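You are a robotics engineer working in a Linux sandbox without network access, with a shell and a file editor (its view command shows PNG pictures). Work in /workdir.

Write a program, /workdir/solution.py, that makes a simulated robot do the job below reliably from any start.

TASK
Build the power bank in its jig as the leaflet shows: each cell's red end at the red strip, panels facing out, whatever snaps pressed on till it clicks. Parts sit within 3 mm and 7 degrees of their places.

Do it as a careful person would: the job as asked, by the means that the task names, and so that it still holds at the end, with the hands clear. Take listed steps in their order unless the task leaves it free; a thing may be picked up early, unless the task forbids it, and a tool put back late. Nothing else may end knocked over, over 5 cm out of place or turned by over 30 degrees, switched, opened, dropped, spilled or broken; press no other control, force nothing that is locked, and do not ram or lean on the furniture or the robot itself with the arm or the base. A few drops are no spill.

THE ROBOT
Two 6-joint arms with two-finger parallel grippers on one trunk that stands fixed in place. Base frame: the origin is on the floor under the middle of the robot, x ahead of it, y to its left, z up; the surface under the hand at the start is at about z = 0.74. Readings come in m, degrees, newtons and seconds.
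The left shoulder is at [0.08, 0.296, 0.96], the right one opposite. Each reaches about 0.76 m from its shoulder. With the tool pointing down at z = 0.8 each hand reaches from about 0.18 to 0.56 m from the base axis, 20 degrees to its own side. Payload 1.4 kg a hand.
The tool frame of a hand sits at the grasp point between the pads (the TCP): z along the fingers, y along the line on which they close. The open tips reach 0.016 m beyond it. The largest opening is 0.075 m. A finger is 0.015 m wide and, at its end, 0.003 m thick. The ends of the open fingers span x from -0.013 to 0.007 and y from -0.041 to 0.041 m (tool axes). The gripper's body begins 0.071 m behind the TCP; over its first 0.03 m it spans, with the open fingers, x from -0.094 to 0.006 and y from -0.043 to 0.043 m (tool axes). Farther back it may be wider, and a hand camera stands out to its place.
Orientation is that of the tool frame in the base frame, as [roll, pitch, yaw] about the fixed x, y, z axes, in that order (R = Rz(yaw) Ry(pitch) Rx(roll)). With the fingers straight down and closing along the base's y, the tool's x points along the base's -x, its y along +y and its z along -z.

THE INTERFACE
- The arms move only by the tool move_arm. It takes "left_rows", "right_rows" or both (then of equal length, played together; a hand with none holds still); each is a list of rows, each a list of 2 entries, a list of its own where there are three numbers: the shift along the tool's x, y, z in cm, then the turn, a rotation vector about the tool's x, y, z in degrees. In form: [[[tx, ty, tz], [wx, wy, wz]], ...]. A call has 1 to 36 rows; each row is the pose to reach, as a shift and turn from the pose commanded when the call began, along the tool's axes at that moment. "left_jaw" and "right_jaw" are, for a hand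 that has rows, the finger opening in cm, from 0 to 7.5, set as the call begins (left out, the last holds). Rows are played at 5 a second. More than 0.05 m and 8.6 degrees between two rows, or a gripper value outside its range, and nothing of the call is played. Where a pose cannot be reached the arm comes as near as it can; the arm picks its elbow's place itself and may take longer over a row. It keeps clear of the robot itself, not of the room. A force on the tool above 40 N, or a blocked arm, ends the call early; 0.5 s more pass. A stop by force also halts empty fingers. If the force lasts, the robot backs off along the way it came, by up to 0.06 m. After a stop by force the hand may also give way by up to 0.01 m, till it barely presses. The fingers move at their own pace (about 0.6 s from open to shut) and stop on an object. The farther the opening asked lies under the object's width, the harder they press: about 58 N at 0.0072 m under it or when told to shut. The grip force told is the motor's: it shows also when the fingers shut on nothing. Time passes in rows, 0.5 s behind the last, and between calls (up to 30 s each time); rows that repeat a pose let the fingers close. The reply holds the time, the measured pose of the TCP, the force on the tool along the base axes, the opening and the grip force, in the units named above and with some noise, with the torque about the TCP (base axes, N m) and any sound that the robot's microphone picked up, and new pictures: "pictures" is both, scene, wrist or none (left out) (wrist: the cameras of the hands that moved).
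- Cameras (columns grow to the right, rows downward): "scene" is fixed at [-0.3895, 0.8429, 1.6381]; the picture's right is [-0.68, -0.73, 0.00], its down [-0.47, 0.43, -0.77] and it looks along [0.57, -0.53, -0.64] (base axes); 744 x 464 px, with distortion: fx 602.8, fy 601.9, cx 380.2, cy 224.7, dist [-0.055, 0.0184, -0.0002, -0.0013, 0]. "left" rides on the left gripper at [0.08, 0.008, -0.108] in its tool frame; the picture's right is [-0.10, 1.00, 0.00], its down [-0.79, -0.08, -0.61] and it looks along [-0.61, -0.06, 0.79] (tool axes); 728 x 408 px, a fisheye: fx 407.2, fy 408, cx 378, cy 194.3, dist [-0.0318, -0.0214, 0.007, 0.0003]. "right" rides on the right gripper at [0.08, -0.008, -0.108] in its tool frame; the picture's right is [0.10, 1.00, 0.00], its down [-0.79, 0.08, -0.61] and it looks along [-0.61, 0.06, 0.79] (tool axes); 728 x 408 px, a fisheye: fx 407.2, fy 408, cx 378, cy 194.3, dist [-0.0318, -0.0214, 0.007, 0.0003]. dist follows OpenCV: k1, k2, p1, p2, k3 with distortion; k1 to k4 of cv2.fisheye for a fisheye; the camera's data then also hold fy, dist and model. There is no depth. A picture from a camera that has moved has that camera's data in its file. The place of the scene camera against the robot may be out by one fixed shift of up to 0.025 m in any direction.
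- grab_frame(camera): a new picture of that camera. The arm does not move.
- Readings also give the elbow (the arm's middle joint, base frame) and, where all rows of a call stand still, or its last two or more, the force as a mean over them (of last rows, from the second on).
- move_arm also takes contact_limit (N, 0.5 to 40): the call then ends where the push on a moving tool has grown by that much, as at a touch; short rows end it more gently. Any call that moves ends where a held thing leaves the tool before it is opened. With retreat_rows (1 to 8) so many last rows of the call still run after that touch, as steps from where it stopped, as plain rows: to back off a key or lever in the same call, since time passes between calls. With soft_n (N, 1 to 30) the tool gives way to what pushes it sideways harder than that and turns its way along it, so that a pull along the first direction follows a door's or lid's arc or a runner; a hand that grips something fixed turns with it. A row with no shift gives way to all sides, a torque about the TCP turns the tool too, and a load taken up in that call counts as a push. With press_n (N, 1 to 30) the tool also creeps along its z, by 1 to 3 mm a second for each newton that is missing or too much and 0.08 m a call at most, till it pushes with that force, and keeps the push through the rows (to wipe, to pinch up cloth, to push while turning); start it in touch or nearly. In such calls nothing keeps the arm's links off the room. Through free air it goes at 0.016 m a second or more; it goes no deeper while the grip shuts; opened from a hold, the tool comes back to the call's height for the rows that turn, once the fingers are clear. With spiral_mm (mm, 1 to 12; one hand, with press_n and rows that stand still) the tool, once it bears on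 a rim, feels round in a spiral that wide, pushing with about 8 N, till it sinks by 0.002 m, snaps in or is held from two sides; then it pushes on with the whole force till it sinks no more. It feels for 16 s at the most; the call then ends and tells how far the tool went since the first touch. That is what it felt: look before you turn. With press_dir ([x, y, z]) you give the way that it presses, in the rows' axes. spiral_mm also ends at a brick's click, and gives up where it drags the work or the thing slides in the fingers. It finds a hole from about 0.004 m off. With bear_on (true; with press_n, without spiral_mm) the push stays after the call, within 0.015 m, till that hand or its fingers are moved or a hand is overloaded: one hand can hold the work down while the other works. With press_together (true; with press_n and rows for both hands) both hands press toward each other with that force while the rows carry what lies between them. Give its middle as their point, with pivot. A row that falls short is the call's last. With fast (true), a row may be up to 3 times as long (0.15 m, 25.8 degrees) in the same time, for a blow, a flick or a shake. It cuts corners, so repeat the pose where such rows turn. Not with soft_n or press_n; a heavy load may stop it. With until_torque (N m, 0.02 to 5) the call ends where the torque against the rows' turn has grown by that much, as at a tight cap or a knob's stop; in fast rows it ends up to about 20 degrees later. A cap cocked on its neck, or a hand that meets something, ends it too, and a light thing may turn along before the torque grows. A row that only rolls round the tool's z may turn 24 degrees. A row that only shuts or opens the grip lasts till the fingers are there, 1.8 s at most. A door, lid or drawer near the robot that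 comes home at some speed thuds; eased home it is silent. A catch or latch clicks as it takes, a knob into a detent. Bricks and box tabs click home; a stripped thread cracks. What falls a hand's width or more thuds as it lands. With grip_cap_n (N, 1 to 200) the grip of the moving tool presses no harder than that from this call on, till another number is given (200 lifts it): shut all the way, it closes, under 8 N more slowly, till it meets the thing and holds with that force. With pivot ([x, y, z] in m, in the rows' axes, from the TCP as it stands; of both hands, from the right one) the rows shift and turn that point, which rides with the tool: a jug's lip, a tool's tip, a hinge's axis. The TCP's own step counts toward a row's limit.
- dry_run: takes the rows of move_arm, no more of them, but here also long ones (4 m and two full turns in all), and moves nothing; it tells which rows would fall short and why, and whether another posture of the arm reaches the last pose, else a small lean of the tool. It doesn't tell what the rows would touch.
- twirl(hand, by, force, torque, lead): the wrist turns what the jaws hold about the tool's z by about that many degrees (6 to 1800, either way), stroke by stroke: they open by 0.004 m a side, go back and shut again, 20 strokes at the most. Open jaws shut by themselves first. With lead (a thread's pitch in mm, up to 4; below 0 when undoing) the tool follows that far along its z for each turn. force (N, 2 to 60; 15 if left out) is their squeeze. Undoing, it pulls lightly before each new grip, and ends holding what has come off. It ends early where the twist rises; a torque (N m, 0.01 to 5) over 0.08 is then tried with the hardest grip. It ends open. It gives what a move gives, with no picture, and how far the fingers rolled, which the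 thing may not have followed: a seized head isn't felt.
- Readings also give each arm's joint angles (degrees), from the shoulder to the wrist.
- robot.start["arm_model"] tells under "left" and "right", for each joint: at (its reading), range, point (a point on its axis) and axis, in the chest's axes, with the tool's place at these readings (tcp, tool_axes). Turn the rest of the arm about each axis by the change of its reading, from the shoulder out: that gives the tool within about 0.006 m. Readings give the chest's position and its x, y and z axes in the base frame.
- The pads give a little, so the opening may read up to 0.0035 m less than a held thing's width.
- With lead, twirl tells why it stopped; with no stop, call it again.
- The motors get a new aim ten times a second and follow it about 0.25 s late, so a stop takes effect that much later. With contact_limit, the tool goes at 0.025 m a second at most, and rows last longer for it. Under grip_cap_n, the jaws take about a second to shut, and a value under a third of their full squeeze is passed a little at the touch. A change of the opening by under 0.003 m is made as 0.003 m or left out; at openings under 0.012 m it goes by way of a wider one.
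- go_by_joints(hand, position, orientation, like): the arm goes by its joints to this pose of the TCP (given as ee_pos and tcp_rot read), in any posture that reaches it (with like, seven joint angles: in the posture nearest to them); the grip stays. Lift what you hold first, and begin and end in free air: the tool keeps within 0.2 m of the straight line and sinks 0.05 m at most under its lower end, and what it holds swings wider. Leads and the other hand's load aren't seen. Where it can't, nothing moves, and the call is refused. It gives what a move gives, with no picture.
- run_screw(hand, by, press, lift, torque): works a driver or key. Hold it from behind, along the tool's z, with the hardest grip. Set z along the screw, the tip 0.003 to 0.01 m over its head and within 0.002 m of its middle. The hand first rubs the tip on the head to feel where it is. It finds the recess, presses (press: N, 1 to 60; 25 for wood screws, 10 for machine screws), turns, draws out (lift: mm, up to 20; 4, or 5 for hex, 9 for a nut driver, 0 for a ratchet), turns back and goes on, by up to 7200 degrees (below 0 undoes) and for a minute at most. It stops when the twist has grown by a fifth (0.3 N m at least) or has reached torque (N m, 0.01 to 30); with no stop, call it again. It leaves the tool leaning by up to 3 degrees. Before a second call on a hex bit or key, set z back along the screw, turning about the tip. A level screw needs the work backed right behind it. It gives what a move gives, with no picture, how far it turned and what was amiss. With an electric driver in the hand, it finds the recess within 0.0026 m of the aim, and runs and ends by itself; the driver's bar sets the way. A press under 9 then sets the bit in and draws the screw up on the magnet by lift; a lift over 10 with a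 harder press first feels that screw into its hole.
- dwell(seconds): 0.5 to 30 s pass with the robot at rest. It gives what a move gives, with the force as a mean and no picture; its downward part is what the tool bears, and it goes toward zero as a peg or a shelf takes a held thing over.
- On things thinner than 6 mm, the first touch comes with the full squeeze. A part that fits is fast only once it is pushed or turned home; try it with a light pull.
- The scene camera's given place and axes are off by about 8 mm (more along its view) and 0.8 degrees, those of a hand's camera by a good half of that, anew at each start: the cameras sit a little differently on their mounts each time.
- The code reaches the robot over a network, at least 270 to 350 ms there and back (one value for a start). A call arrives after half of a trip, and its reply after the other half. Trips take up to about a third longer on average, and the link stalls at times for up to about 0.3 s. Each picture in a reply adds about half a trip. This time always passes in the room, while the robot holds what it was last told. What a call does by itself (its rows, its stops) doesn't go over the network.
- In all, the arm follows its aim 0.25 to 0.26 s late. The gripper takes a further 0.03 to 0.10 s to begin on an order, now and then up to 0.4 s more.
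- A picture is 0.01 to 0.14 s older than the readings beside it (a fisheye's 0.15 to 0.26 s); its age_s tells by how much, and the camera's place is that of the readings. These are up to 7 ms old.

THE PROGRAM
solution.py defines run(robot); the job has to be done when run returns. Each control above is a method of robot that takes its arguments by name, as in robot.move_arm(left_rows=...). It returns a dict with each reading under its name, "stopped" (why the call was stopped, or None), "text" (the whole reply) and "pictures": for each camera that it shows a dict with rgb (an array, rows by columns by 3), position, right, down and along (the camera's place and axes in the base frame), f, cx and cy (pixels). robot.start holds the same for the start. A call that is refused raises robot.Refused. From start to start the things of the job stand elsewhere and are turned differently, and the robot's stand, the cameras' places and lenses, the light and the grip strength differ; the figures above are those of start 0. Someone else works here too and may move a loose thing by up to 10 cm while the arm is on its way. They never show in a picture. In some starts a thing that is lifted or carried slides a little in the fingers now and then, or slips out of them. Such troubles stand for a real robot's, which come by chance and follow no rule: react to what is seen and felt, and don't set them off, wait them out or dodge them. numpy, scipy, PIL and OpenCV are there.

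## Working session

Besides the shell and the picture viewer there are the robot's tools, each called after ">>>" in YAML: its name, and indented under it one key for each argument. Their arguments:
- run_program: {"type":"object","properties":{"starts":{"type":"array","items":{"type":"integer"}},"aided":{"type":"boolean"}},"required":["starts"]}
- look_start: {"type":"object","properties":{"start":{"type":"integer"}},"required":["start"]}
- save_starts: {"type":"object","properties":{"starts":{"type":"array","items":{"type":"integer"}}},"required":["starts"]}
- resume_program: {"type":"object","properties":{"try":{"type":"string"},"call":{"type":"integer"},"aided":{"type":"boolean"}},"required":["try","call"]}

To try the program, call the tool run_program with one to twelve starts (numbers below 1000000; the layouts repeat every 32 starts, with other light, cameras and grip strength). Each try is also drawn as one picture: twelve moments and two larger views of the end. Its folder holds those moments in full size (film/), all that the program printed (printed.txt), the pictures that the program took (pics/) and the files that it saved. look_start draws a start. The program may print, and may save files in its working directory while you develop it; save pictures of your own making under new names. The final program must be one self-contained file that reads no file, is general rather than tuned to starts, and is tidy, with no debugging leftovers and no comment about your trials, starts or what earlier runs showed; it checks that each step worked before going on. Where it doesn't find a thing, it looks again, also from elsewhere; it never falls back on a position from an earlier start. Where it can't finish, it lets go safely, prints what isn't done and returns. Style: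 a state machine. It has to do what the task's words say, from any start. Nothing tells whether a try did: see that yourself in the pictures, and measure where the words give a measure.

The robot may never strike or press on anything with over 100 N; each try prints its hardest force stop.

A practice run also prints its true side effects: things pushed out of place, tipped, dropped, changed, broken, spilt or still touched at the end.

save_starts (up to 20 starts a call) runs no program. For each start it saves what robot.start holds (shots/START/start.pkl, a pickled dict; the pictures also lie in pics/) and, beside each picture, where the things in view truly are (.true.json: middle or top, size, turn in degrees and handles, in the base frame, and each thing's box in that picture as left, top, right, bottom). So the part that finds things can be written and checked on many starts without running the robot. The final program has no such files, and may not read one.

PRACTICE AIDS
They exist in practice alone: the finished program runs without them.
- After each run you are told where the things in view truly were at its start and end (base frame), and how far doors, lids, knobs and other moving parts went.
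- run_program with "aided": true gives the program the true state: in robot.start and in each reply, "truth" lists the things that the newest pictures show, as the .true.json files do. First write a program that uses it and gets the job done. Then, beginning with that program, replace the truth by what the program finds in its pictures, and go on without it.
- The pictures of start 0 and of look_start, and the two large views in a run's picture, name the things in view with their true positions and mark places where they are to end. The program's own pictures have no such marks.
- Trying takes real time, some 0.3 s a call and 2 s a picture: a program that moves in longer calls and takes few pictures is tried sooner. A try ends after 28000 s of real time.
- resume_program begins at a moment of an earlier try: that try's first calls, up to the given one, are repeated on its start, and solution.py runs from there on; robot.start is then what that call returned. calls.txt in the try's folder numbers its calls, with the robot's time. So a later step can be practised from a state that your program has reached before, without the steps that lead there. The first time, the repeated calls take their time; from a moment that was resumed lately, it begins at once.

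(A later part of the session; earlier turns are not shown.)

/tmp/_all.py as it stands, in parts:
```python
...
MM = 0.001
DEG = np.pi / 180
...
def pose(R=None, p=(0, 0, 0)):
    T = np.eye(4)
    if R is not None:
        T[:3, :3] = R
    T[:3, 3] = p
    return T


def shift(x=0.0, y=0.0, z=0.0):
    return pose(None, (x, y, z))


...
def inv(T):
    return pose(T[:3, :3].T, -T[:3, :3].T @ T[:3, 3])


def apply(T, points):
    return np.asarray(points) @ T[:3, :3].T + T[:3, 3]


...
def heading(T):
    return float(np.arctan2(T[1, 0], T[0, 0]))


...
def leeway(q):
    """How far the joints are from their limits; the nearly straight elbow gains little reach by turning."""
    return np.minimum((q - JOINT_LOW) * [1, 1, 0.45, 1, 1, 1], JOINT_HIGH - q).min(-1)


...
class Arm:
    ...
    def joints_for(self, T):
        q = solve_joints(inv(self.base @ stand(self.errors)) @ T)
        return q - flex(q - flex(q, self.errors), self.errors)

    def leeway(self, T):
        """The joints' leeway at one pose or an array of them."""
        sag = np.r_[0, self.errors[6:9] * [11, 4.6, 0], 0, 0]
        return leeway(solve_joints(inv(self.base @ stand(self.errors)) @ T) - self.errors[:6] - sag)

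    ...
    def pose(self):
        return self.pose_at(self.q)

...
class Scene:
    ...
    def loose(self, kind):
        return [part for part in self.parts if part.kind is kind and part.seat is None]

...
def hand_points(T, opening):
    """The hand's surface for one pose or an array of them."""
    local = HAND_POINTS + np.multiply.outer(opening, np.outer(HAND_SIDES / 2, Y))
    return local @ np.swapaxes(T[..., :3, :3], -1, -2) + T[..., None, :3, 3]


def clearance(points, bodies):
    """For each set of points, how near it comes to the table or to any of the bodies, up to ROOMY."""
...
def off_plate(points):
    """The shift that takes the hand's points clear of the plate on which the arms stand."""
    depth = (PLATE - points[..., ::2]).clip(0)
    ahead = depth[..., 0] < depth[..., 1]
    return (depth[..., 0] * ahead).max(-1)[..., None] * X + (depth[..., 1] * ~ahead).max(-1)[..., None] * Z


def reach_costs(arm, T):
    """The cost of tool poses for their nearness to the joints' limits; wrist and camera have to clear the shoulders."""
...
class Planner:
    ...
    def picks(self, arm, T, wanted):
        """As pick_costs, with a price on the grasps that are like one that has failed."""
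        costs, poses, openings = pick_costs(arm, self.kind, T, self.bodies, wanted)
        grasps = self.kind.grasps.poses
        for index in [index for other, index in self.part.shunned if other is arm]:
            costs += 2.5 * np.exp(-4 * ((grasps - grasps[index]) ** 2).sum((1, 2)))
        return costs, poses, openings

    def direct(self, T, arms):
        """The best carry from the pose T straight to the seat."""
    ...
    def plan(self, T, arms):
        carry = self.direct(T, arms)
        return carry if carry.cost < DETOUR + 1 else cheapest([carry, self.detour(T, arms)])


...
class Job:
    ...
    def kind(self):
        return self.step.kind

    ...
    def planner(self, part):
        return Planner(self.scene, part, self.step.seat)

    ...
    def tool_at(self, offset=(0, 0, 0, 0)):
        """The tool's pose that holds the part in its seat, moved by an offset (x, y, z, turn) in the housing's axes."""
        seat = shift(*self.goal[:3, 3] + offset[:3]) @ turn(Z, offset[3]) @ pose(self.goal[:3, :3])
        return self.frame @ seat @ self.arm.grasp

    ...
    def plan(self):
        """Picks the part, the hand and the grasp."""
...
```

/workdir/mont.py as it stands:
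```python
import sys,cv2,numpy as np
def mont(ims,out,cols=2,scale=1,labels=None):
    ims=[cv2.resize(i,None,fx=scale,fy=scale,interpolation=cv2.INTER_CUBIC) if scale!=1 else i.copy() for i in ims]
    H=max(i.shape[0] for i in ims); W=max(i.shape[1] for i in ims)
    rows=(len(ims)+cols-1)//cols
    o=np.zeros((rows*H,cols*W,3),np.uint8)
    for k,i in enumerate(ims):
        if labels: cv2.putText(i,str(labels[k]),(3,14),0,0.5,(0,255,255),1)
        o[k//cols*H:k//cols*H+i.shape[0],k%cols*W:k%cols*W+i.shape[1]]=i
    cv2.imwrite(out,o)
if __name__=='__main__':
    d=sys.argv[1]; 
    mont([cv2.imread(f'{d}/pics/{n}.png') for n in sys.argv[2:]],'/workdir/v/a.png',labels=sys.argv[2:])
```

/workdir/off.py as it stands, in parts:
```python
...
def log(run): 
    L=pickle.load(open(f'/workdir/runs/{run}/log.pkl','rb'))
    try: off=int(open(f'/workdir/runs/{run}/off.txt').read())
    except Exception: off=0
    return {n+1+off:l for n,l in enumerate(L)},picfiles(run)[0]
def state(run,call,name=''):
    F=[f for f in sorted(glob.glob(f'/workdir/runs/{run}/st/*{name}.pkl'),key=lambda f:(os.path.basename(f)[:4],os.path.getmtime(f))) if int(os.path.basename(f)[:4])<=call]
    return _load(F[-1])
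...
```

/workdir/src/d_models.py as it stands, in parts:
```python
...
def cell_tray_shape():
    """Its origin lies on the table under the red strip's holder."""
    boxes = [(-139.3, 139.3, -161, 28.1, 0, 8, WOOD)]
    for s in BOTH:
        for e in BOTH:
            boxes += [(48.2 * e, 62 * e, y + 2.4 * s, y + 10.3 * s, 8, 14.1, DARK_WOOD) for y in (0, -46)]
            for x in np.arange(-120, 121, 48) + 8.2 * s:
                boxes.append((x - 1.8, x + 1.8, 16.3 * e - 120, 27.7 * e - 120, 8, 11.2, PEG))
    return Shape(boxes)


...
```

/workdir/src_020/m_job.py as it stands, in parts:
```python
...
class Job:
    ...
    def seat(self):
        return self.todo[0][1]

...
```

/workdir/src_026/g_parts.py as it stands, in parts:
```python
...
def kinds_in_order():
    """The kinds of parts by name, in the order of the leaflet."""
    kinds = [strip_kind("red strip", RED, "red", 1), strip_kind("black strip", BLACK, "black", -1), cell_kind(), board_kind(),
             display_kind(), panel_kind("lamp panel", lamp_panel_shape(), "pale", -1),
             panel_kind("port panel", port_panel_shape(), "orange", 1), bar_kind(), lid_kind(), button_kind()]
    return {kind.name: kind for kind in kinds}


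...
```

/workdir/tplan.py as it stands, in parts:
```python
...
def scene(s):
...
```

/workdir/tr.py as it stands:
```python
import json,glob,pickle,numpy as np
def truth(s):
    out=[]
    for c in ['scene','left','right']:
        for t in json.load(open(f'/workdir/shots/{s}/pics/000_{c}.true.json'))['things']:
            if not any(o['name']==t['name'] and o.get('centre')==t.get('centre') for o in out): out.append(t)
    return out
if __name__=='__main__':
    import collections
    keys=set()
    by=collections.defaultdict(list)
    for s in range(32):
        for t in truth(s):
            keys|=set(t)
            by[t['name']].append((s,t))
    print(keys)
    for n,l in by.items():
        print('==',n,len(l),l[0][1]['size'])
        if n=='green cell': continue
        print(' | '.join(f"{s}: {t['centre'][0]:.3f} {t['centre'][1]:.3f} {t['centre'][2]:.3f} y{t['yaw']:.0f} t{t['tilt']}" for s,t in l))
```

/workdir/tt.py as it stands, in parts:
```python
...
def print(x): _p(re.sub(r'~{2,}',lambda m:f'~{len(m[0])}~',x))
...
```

View /workdir/v/a.png

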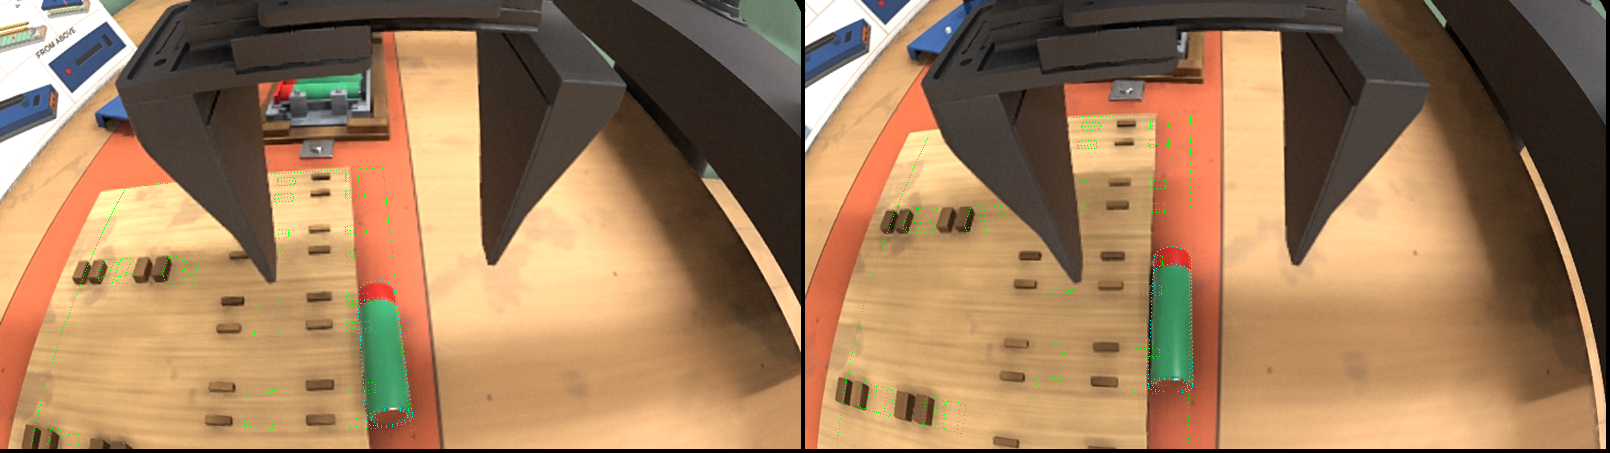

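```bash
cd /workdir && python3 tt.py 021_start16 | grep -v "strip" | cut -c1-150 | tail -32 | head -24; python3 - <<'E'
from tr import truth
import numpy as np
for s in range(32):
    T=truth(s); o=[]
    for t in T:
        if t['name']=='green cell' and (t['centre'][2]<0.754 or t['centre'][2]>0.761 or t['centre'][0]<.3): o.append(f"({t['centre'][0]:.3f},{t['centre'][1]:.3f},{t['centre'][2]:.3f} y{t['yaw']:.0f})")
    n=sum(t['name']=='green cell' for t in T)
    if o or n!=6: print(s,n,' '.join(o))
E
```

```text
[239]black_s l c1.5 r5 p0: 1.5,5.2,8.1/8.7 -0.7,-0.4,6.2/6.3 -0.4,-0.1,6.3/6.4 0.4,-0.0,1.2/1.6 see0.00[0.0 0.0 0.0] see0.71[0.9 0.3 0.2] done t=720
[259]cell l c0.8 r1 p-2: 1.9,2.9,15.7 0.2,0.1,5.0 open t=759
[276]cell l c0.7 r1 p9: -0.2,0.6,4.0 open t=790
[290]cell l c0.7 r1 p-1: -0.2,0.2,4.5 open t=821
[304] ** plan -> search setbacks 1.0
[305] ** search -> plan setbacks 1.0
[305] ** plan -> search setbacks 2.0
[306] ** search -> plan setbacks 2.0
[307]cell l c0.9 r5 p-1: 0.3,0.7,4.5 open t=868
[323]cell l c0.9 r0 p7: 2.5,0.7,5.4 open t=908
[340] ** plan -> search setbacks 1.0
[341] ** search -> plan setbacks 1.0
[341] ** plan -> search setbacks 2.0
[342] ** search -> plan setbacks 2.0
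[342] ** plan -> search setbacks 3.0
[343] ** search -> plan setbacks 3.0
[343] ** plan -> search setbacks 4.0
[344] ** search -> plan setbacks 4.0
[344] ** plan -> search setbacks 5.0
[345] ** search -> plan setbacks 5.0
[345] ** plan -> search setbacks 6.0
[346] ** search -> plan setbacks 6.0
[346] ** plan -> search setbacks 7.0
[347] ** search -> plan setbacks 7.0
0 6 (0.260,0.550,0.749 y141) (0.274,0.142,0.749 y-65)
1 6 (0.534,0.631,0.749 y-112) (0.245,0.233,0.749 y-32) (0.449,0.242,0.751 y-105)
2 6 (0.494,0.558,0.749 y0) (0.265,0.402,0.749 y97) (0.358,0.400,0.749 y162) (0.329,0.306,0.749 y125) (0.421,0.172,0.749 y-92)
3 6 (0.350,0.509,0.749 y-149) (0.306,0.373,0.749 y71)
4 6 (0.304,0.435,0.749 y-67)
5 6 (0.304,0.356,0.749 y3) (0.278,0.165,0.749 y-163)
6 6 (0.588,0.572,0.749 y121) (0.477,0.190,0.749 y53)
7 6 (0.341,0.608,0.749 y-174) (0.458,0.309,0.749 y42)
8 6 (0.560,0.575,0.753 y14) (0.334,0.420,0.749 y42) (0.222,0.274,0.749 y53) (0.350,0.298,0.749 y-67)
9 6 (0.393,0.461,0.749 y-160) (0.294,0.346,0.749 y-171) (0.522,0.303,0.753 y73) (0.400,0.222,0.749 y-96)
10 6 (0.359,0.295,0.749 y29) (0.268,0.085,0.749 y79)
11 6 (0.296,0.380,0.749 y29) (0.352,0.190,0.749 y13)
12 6 (0.355,0.515,0.749 y-12) (0.424,0.448,0.753 y-89) (0.306,0.344,0.749 y9)
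13 6 (0.427,0.509,0.749 y97) (0.380,0.314,0.749 y48)
14 6 (0.470,0.593,0.749 y-124) (0.198,0.209,0.749 y-148) (0.263,0.118,0.749 y-80)
15 6 (0.454,0.595,0.749 y109) (0.289,0.295,0.749 y-24) (0.440,0.279,0.753 y-79)
16 6 (0.226,0.366,0.749 y65) (0.314,0.162,0.749 y-92)
17 6 (0.383,0.512,0.749 y155) (0.292,0.265,0.749 y33) (0.362,0.322,0.749 y-43) (0.446,0.132,0.752 y-119)
18 6 (0.340,0.537,0.749 y-152) (0.205,0.276,0.749 y-83) (0.215,0.134,0.749 y-133)
19 6 (0.220,0.401,0.749 y73) (0.289,0.150,0.749 y162)
20 6 (0.490,0.606,0.749 y-73) (0.369,0.354,0.749 y-26) (0.320,0.240,0.749 y15) (0.411,0.225,0.749 y44)
21 6 (0.429,0.483,0.749 y56) (0.279,0.456,0.749 y12) (0.417,0.232,0.749 y138) (0.500,0.251,0.749 y86)
22 6 (0.269,0.297,0.749 y-157) (0.308,-0.057,0.749 y98)
23 6 (0.336,0.236,0.749 y-6) (0.372,0.328,0.749 y146) (0.465,0.162,0.749 y95)
24 6 (0.341,0.581,0.749 y70) (0.259,0.190,0.749 y44)
25 6 (0.320,0.502,0.749 y-118) (0.230,0.249,0.749 y-123) (0.300,0.311,0.749 y72)
26 6 (0.241,0.481,0.749 y-22) (0.280,0.252,0.749 y166)
27 6 (0.515,0.547,0.749 y154) (0.258,0.182,0.749 y-8) (0.533,0.100,0.749 y123)
28 6 (0.470,0.636,0.749 y88) (0.338,0.477,0.753 y-92)
29 6 (0.303,0.383,0.749 y-2) (0.243,0.147,0.749 y-95) (0.432,0.190,0.749 y77)
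30 6 (0.495,0.626,0.749 y68) (0.334,0.476,0.749 y34) (0.240,0.259,0.749 y7) (0.461,0.230,0.749 y65)
31 6 (0.613,0.579,0.749 y82) (0.370,0.466,0.749 y144) (0.325,0.240,0.749 y-144)
```

```bash
cd /workdir && python3 - <<'E'
from tinsp import *
run='021_start16'; j=state(run,343,'plan'); S=j.scene
print(V(S.housing.place*1e3),[V(t.place*1e3) for t in S.trays], S.leaflet and V(S.leaflet.place*1e3))
for p in S.loose(j.kind):
    print(V(p.place*1e3),heading(p.pose)/DEG,V(p.pose[2,:3],2))
    pl=j.planner(p)
    for a in pl.arms:
        c,poses,op=pl.picks(a,p.pose,np.ones(len(p.kind.grasps.poses),bool))
        print(a.hand,'picks',np.isfinite(c).sum(),c.min(),'seating',np.isfinite(pl.seating[a]).sum(),pl.seating[a].min(),V(a.errors*np.r_[[1/DEG]*11,[1e3]*3]))
    print(pl.direct(p.pose,pl.arms).cost,pl.plan(p.pose,pl.arms).cost)
E
python3 show.py s=0.7 cols=2 021_start16:343,305
```

```text
419.7 -10.3 740.0 ['576.0 298.7 740.0', '417.3 -310.9 740.0'] 691.7 -8.1 740.0
224.0 366.0 748.7 65.29779669510187 -0.00 0.01 1.00
left picks 40 0.05444444444444445 seating 0 inf -0.7 0.2 -0.6 -0.8 -2.9 -0.3 0.0 0.2 0.5 0.1 -1.0 -5.2 -4.2 0.2
right picks 0 inf seating 0 inf -0.0 -0.2 -1.2 -1.4 -1.9 -0.0 0.1 0.3 0.5 0.0 -1.0 -5.9 -5.1 -2.1
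inf inf
```

View /workdir/v/a.png

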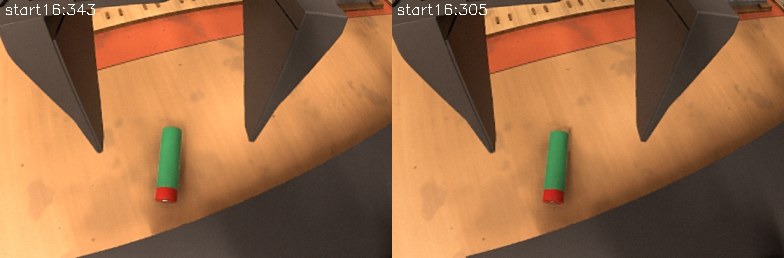

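```bash
cd /workdir && python3 - <<'E'
from tinsp import *
for call in (343,304,305):
  run='021_start16'; j=state(run,call,'plan'); S=j.scene
  print(call,j.steps.index(j.step),[(p.kind.name[:5],V(apply(inv(S.housing.pose),p.place)*1e3,0),p.seat is not None) for p in S.parts if p.kind.name in('cell','red strip','black strip')])
  p=S.loose(j.kind)[0]; pl=j.planner(p); a=pl.arms[0]; G=p.kind.grasps
  tool=shift(z=p.kind.guides.home)@pl.goals[0]@G.poses; ok=np.isfinite(reach_costs(a,tool)); print(ok.sum(),p.kind.guides.home)
  pts=hand_points(tool[ok],G.widths[ok]+1*MM)
  for b in pl.bodies:
    g=clearance(pts,[b])
    if g.max()<.006: print('  ',b.kind.name if b.kind else 'fix',V(b.place*1e3,0),V(g.max()*1e3))
E
```

```text
343 7 [('cell', '-73 0 18', True), ('cell', '-51 0 18', True), ('cell', '-29 0 18', True), ('red s', '-18 35 18', True), ('black', '-18 -35 18', True), ('cell', '-7 0 18', True), ('cell', '18 -1 18', True), ('cell', '-377 -194 9', False)]
42 0.0045000000000000005
   fix 420 -10 740 1.4
   cell 419 -28 758 5.4
304 5 [('cell', '-375 -196 10', False), ('cell', '-207 62 17', False), ('cell', '-73 0 18', True), ('cell', '-51 0 18', True), ('cell', '-26 -1 18', True), ('cell', '-309 91 14', False), ('red s', '-18 35 18', True), ('black', '-18 -35 18', True)]
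52 0.0045000000000000005
   fix 420 -10 740 1.4
   cell 419 16 758 5.0
305 5 [('cell', '-207 62 17', False), ('cell', '-73 0 18', True), ('cell', '-51 0 18', True), ('cell', '-26 -1 18', True), ('cell', '-309 91 14', False), ('red s', '-18 35 18', True), ('black', '-18 -35 18', True), ('cell', '-378 -194 9', False)]
52 0.0045000000000000005
   fix 420 -10 740 1.4
   cell 419 16 758 5.0
```

```bash
cd /workdir && python3 - <<'E'
from tinsp import *
for call in (343,304):
  run='021_start16'; j=state(run,call,'plan'); S=j.scene
  p=S.loose(j.kind)[0]; pl=j.planner(p); a=pl.arms[0]; G=p.kind.grasps
  tool=shift(z=p.kind.guides.home)@pl.goals[0]@G.poses; ok=np.isfinite(reach_costs(a,tool))
  pts=hand_points(tool[ok],G.widths[ok]+1*MM)
  print(np.isfinite(pl.seating[a]).sum(),off_plate(pts).any(1).sum(),np.sort(clearance(pts,pl.bodies))[::-1][:10]*1e3, np.isfinite(reach_costs(a,shift(z=.025)@tool[ok])).sum(), V(tool[ok][:3,2,2],2))
  print(V(j.step.seat[:3,3]*1e3),[V(s.seat[:3,3]*1e3) for s in j.steps[2:8]], pl.seating[a].shape)
  for p in S.loose(j.kind): pl=j.planner(p); print(pl.direct(p.pose,pl.arms).cost,pl.plan(p.pose,pl.arms).cost)
E
```

```text
0 0 [-1.05   -1.05   -1.05   -1.05   -1.05   -1.2195 -1.2213 -1.2232 -1.2253 -1.2334] 40 -1.00 -1.00 -0.99
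37.4 0.0 18.0 ['-73.4 0.0 18.0', '-51.3 0.0 18.0', '-29.1 0.0 18.0', '-6.9 0.0 18.0', '15.3 0.0 18.0', '37.4 0.0 18.0'] (1, 176)
inf inf
0 0 [-1.05   -1.05   -1.05   -1.05   -1.05   -1.05   -1.05   -1.7685 -1.7702 -1.772 ] 51 -0.99 -0.99 -0.99
-6.9 0.0 18.0 ['-73.4 0.0 18.0', '-51.3 0.0 18.0', '-29.1 0.0 18.0', '-6.9 0.0 18.0', '15.3 0.0 18.0', '37.4 0.0 18.0'] (1, 176)
inf inf
inf inf
inf inf
```

```bash
cd /workdir && sed -n '/^\[449\] inspect/,/^\[481\] inspect/p' runs/021_start21/trace.txt | cut -c1-170 | grep -v "fit" | head -24; python3 tt.py 021_start14 | grep display | cut -c1-400;  python3 tt.py 021 | grep display | cut -c1-200
```

```text
[449] inspect display left c0.8 final r0 p15 at -3 0 15 open 41.0 true 341 -159 747 y100 t0 (est 338.7 -157.7 747.0) 2s
[453]   settle -0.2 -0.2 -0.1 bias -1.2 -1.4 -1.5
[458]   settle 1.2 -1.2 1.5 bias -0.8 -1.7 2.7
[459]   grip 0.0 -> 25.9 F 55.3
[460]    gauge d -0.4 0.1 -0.4 0.0 -1.2 0.0 true 340 -157 788 y100 t0 (est 338.1 -156.3 788.2)
[461]    gauge d -0.0 0.0 -0.0 -0.0 0.0 -0.0 
[461]   measure True -15.9 -53.0 2.6 -10.8 4.8 0.8 true 470 33 766 y90 t12 (est 474.5 35.3 766.9)
[464]   settle 52.0 -13.7 6.3 bias 8.0 -8.0 8.0
[465]    gauge d -0.0 0.0 -0.0 0.0 -0.0 0.0 
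[465]   measure True -15.6 -53.0 2.4 -11.0 4.7 1.1 true 470 33 766 y90 t13 (est 475.2 33.2 764.3)
[466]    !! stopped in row 3 (left hand): the force on the tool passed its limit at 51 N (the readings are from after the stop); the commanded pose is now the measured on
[466] ** HALTED stopped in row 3 (left hand): the force on the tool passed its limit at 51 N (the readings are from after the stop); the commanded pose is now the mea
[467] ** recover -> bring setbacks 4.0 true 470 28 766 y96 t12 (est 475.5 27.6 766.9)
[470]    !! stopped in row 7 (left hand): the force on the tool passed its limit at 40 N (the readings are from after the stop); the commanded pose is now the measured on
[470] ** HALTED stopped in row 7 (left hand): the force on the tool passed its limit at 40 N (the readings are from after the stop); the commanded pose is now the mea
[471] ** recover -> put_aside setbacks 5.0 true 464 41 759 y94 t15 (est 463.7 42.3 761.2)
[471] ** put_aside -> put_down setbacks 5.0 true 464 41 759 y94 t15 (est 463.7 42.3 761.2)
[472]    !! stopped in row 3 (left hand): the force on the tool passed its limit at 46 N (the readings are from after the stop); the commanded pose is now the measured on
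[472] ** HALTED stopped in row 3 (left hand): the force on the tool passed its limit at 46 N (the readings are from after the stop); the commanded pose is now the mea
[473] ** recover -> put_aside setbacks 6.0 true 463 40 757 y100 t16 (est 465.5 39.0 758.7)
[473] ** put_aside -> put_down setbacks 6.0 true 463 40 757 y100 t16 (est 465.5 39.0 758.7)
[479]   grip 37.9 -> 38.0 F 0.1
[480] PLAN display left c1.0 final r8 p2 at 0 -3 14 open 28.0 t=1263 0s
[481]   reexamine 0.73 0.88 d -0.3 -1.8 -3.2 12.3 -7.6 1.4 
[14] overview 417.6 39.8 740.0 trays 2 missing ['display'] 42s
[307]display l c3.2 r0 p45: 2.7,1.5,-0.1 2.1,1.0,0.0 1.8,0.5,0.2 2.3,-1.3,-0.3 1.3,-0.1,-0.2 1.4,-0.2,0.1 | 3.1,3.6,-0.7 3.2,3.1,-0.5 3.0,1.4,0.0 2.5,1.3,0.3 2.2,-0.7,0.4 1.8,-0.4,0.9 | 2.7,1.1,0.1 2.1,0.7,0.1 1.9,0.4,0.2 1.2,-0.3,0.4 0.7,0.2,0.4 nosnap(l,p46) open t=930
[365]display l c0.1 r1 p9: 0.8,0.8,1.3 -0.6,-0.4,1.1 s SNAP done t=1018
[360]display r c0.5 r0 p8: 0.6,-0.3,1.2 s SNAP done t=950
[438]display r c0.6 r0 p15: -1.3,0.2,-0.0 -2.1,1.0,0.6 -1.3,-0.9,0.3 -0.6,0.2,0.2 s SNAP done t=1212
[14] overview 468.0 89.5 740.0 trays 2 missing ['display'] 44s
[262]display r c0.6 r0 p15: -2.4,2.1,-0.6 -0.7,-0.2,0.5 s SNAP done t=693
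[14] overview 417.6 39.8 740.0 trays 2 missing ['display'] 42s
[307]display l c3.2 r0 p45: 2.7,1.5,-0.1 2.1,1.0,0.0 1.8,0.5,0.2 2.3,-1.3,-0.3 1.3,-0.1,-0.2 1.4,-0.2,0.1 | 3.1,3.6,-0.7 3.2,3.1,-0.5 3.0,1.4,0.0 2.5,1.3,0.3 2.2,-0.7,0.4 1.8,-0.4,0.9 | 2.7,1.1,0.1 2.
[365]display l c0.1 r1 p9: 0.8,0.8,1.3 -0.6,-0.4,1.1 s SNAP done t=1018
[281]display r c7.2 D r0 p38: [295]display r c4.9 D r0 p-43: [313]display r c2.7 r0 p-37: -0.3,2.2,1.5 0.6,1.7,0.7 0.4,1.8,1.1 0.8,2.0,1.3 0.4,1.4,1.0 1.3,-0.1,0.6 | -4.0,3.0,3.6 -3.4,2.7,3.7 -2.4,1.6
[245]display r c0.5 r0 p8: 0.0,-0.7,0.7 s SNAP done t=653
[277]display r c0.5 r0 p8: 1.2,0.4,0.2 0.6,1.1,0.5 1.1,0.9,0.4 1.2,-0.1,0.5 0.2,0.5,0.3 s SNAP done t=737
[351]display r c6.7 D r0 p38: [371]display r c6.5 D r0 p-30: [388]display l c5.4 D r0 p15: [406]display r c6.5 D r0 p-30: [419]display l c5.0 D r0 p0: [435]display r c6.5 D r0 p-30: [449]display l c0.
[481]display l c1.0 r0 p14: -0.1,0.3,0.9 s SNAP done t=1302
[245]display r c0.5 r0 p8: -0.8,-0.1,-0.5 s SNAP done t=641
[249]display r c0.5 r0 p8: -0.2,0.2,0.2 s SNAP done t=640
```

```bash
cd /workdir && python3 - <<'E'
from tinsp import *
Lg,P=log('021_start21'); print(min(Lg),max(Lg))
for k in range(457,468):
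    n,a,r=Lg[k]; print(k,n,r['t'],r['left_ee_pos'],r['left_joint angles'],r['left_contact_force'],len(a.get('left_rows',[])),[x for x in r if 'reach' in x or 'clear' in x or 'allow' in x])
print(r['right_ee_pos'],r['right_joint angles'])
print(Lg[461][2]['text'][:1500])
E
ls runs/021_start21/
```

```text
1 1002
457 move_arm 1220.0 [0.3343, -0.1707, 0.7663] [59.9, 67.5, 0.0, 48.4, 46.4, 84.9, -21.4] [-0.5, 0.6, 0.0] 1 ["left joints allow a turn about the tool's z of"]
458 move_arm 1220.9 [0.3337, -0.1704, 0.7688] [59.9, 67.5, 0.0, 47.8, 47.3, 84.9, -21.4] [-4.8, 9.4, 0.9] 1 ["left joints allow a turn about the tool's z of"]
459 move_arm 1222.1 [0.3342, -0.1709, 0.77] [59.9, 67.4, 0.0, 47.6, 47.4, 84.8, -21.4] [0.9, 0.1, -0.8] 1 ["left joints allow a turn about the tool's z of"]
460 move_arm 1224.8 [0.3345, -0.1687, 0.8103] [59.8, 65.1, 0.0, 42.9, 54.9, 84.8, -21.5] [-1.2, 0.8, -1.0] 9 ["left joints allow a turn about the tool's z of"]
461 move_arm 1229.1 [0.4784, 0.0266, 0.7828] [33.1, 73.4, 0.0, 32.2, 74.8, 77.2, -57.2] [0.5, -2.9, 0.2] 16 ["left joints allow a turn about the tool's z of"]
462 move_arm 1231.5 [0.4803, 0.0256, 0.7819] [33.0, 75.9, 0.0, 27.5, 77.2, 77.2, -56.8] [-8.5, 1.6, 1.9] 4 ["left joints allow a turn about the tool's z of"]
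463 move_arm 1232.7 [0.4818, 0.0229, 0.7815] [33.1, 77.3, 0.0, 24.6, 78.0, 77.0, -55.6] [-10.7, 3.5, 10.7] 2 ["left joints allow a turn about the tool's z of"]
464 move_arm 1233.7 [0.4796, 0.0244, 0.7804] [33.1, 77.3, 0.0, 25.1, 78.4, 77.0, -56.9] [2.8, -4.5, 9.8] 1 ["left joints allow a turn about the tool's z of"]
465 move_arm 1234.7 [0.4795, 0.0244, 0.7801] [33.1, 77.3, 0.0, 25.1, 78.5, 77.0, -57.0] [1.3, -4.0, 9.5] 1 ["left joints allow a turn about the tool's z of"]
466 move_arm 1237.1 [0.4796, 0.0191, 0.7829] [33.2, 77.8, 0.0, 23.5, 78.1, 76.7, -50.7] [3.9, -4.1, 0.1] 13 ["left joints allow a turn about the tool's z of"]
467 move_arm 1238.7 [0.4796, 0.0188, 0.7824] [33.2, 78.0, 0.0, 23.1, 78.4, 76.5, -51.7] [0.1, -1.6, 2.0] 4 ["left joints allow a turn about the tool's z of"]
[0.2292, -0.5083, 0.9658] [-48.4, 11.7, 0.0, 95.5, 76.3, 90.0, -15.4]
t: 1229.1
left_ee_pos: [0.4784, 0.0266, 0.7828]
left_tcp_rot: [-172.6, 10.5, 90.4]
left_contact_force: [0.5, -2.9, 0.2]
left_mean force: [3.02, -4.35, 0.2]
left_ft_torque: [0.09, 0.1, 0.04]
left_width: 0.0259
left_gripper_force: 55.4
left_joint angles: [33.1, 73.4, 0.0, 32.2, 74.8, 77.2, -57.2]
left_elbow: [0.289, 0.1511, 1.0352]
right_ee_pos: [0.229, -0.5082, 0.9658]
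right_tcp_rot: [179.0, -3.5, 147.0]
right_contact_force: [-0.1, -0.5, -0.5]
right_mean force: [0.58, -0.25, -0.65]
right_ft_torque: [-0.01, -0.05, -0.01]
right_width: 0.0376
right_gripper_force: 0.1
right_joint angles: [-48.5, 11.7, 0.0, 95.6, 76.3, 90.0, -15.4]
right_elbow: [0.109, -0.355, 1.218]
left joints allow a turn about the tool's z of: [50.0, -10.0]
chest position: [-0.0, -0.0, 0.96]
chest axes: [[1.0, 0.0, 0.0001], [0.0, 1.0, 0.0], [-0.0001, 0.0, 1.0]]
calls.txt
film
film.png
log.pkl
pics
printed.txt
solution.py
st
trace.txt
```

```bash
cd /workdir && python3 - <<'E'
from tinsp import *
Lg,P=log('021_start21')
for call,nm in ((449,'take'),(460,'bring'),(465,'insert')):
    j=state('021_start21',call,nm); a=j.arm
    print(call,'aim',V(a.aim/DEG),'q',V(a.q/DEG),'adrift',a.adrift)
T=j.tool_at((0,0,.014,0)); print(V(a.joints_for(T)/DEG),V(T[:3,3]*1e3))
for k in range(380,462):
    n,ar,r=Lg[k]
    x=[l for l in r['text'].split('\n') if any(w in l for w in('reach','short','clear','stopped','posture'))]
    if x or n!='move_arm': print(k,n,str(x)[:300])
E
```

```text
449 aim -59.4 65.4 42.0 55.0 5.4 21.8 q -59.5 65.0 41.9 55.1 5.1 21.5 adrift False
460 aim -59.9 64.9 42.1 55.3 5.1 21.4 q -59.8 65.3 42.4 55.1 5.1 21.5 adrift False
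465 aim -32.4 80.7 24.0 74.0 11.0 58.8 q -33.2 77.3 25.1 78.5 13.0 57.0 adrift False
-32.2 80.9 14.3 74.1 11.1 59.0 528.0 21.3 789.9
```

```bash
cd /workdir && python3 - <<'E'
from tinsp import *
j=state('021_start21',449,'take'); a=j.arm; c=j.carry; G=j.part.kind.grasps
print(c.cost,c.index,len(G.poses),V(c.goal[:3,3]*1e3),V(j.scene.housing.place*1e3))
T=c.goal@G.poses[c.index]; print(V(a.joints_for(T)/DEG),V(T[:3,3]*1e3),a.leeway(T)/DEG)
j=state('021_start21',460,'bring'); a=j.arm; T=j.tool_at((0,0,.014,0));  print(V(a.joints_for(T)/DEG),V(T[:3,3]*1e3),a.leeway(T)/DEG,V(j.frame[:3,3]*1e3))
j=state('021_start21',465,'insert'); a=j.arm; print(V(j.frame[:3,3]*1e3),V(j.scene.housing.place*1e3))
Lg,P=log('021_start21'); print([ (t['name'],t['centre']) for t in Lg[461][2]['truth'] if 'board' in t['name'] or 'strip' in t['name']])
print(np.array(Lg[461][1]['left_rows']).round(1)[-3:].tolist())
E
grep -n "within_limits" src_021/*.py | head -5; grep -A4 "^def within_limits" src_021/e_kin*
```

```text
0.762809527100535 45 258 521.1 19.7 764.3 521.3 90.7 740.0
-32.0 70.6 37.5 60.6 12.6 59.1 521.1 22.6 779.0 6.122507931654451
-32.4 72.2 31.3 66.0 11.3 59.0 521.0 23.3 792.1 3.311099190546806 521.3 90.7 740.0
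528.2 88.7 737.8 521.2 90.7 740.0
[('black contact strip', [0.488, 0.107, 0.758]), ('red contact strip', [0.558, 0.106, 0.758]), ('green circuit board', [0.523, 0.009, 0.758])]
[[[15.3, 21.2, -2.5], [1.5, 2.8, 10.2]], [[15.3, 21.2, -2.5], [1.5, 2.8, 10.2]], [[15.3, 21.2, -2.5], [1.5, 2.8, 10.2]]]
```

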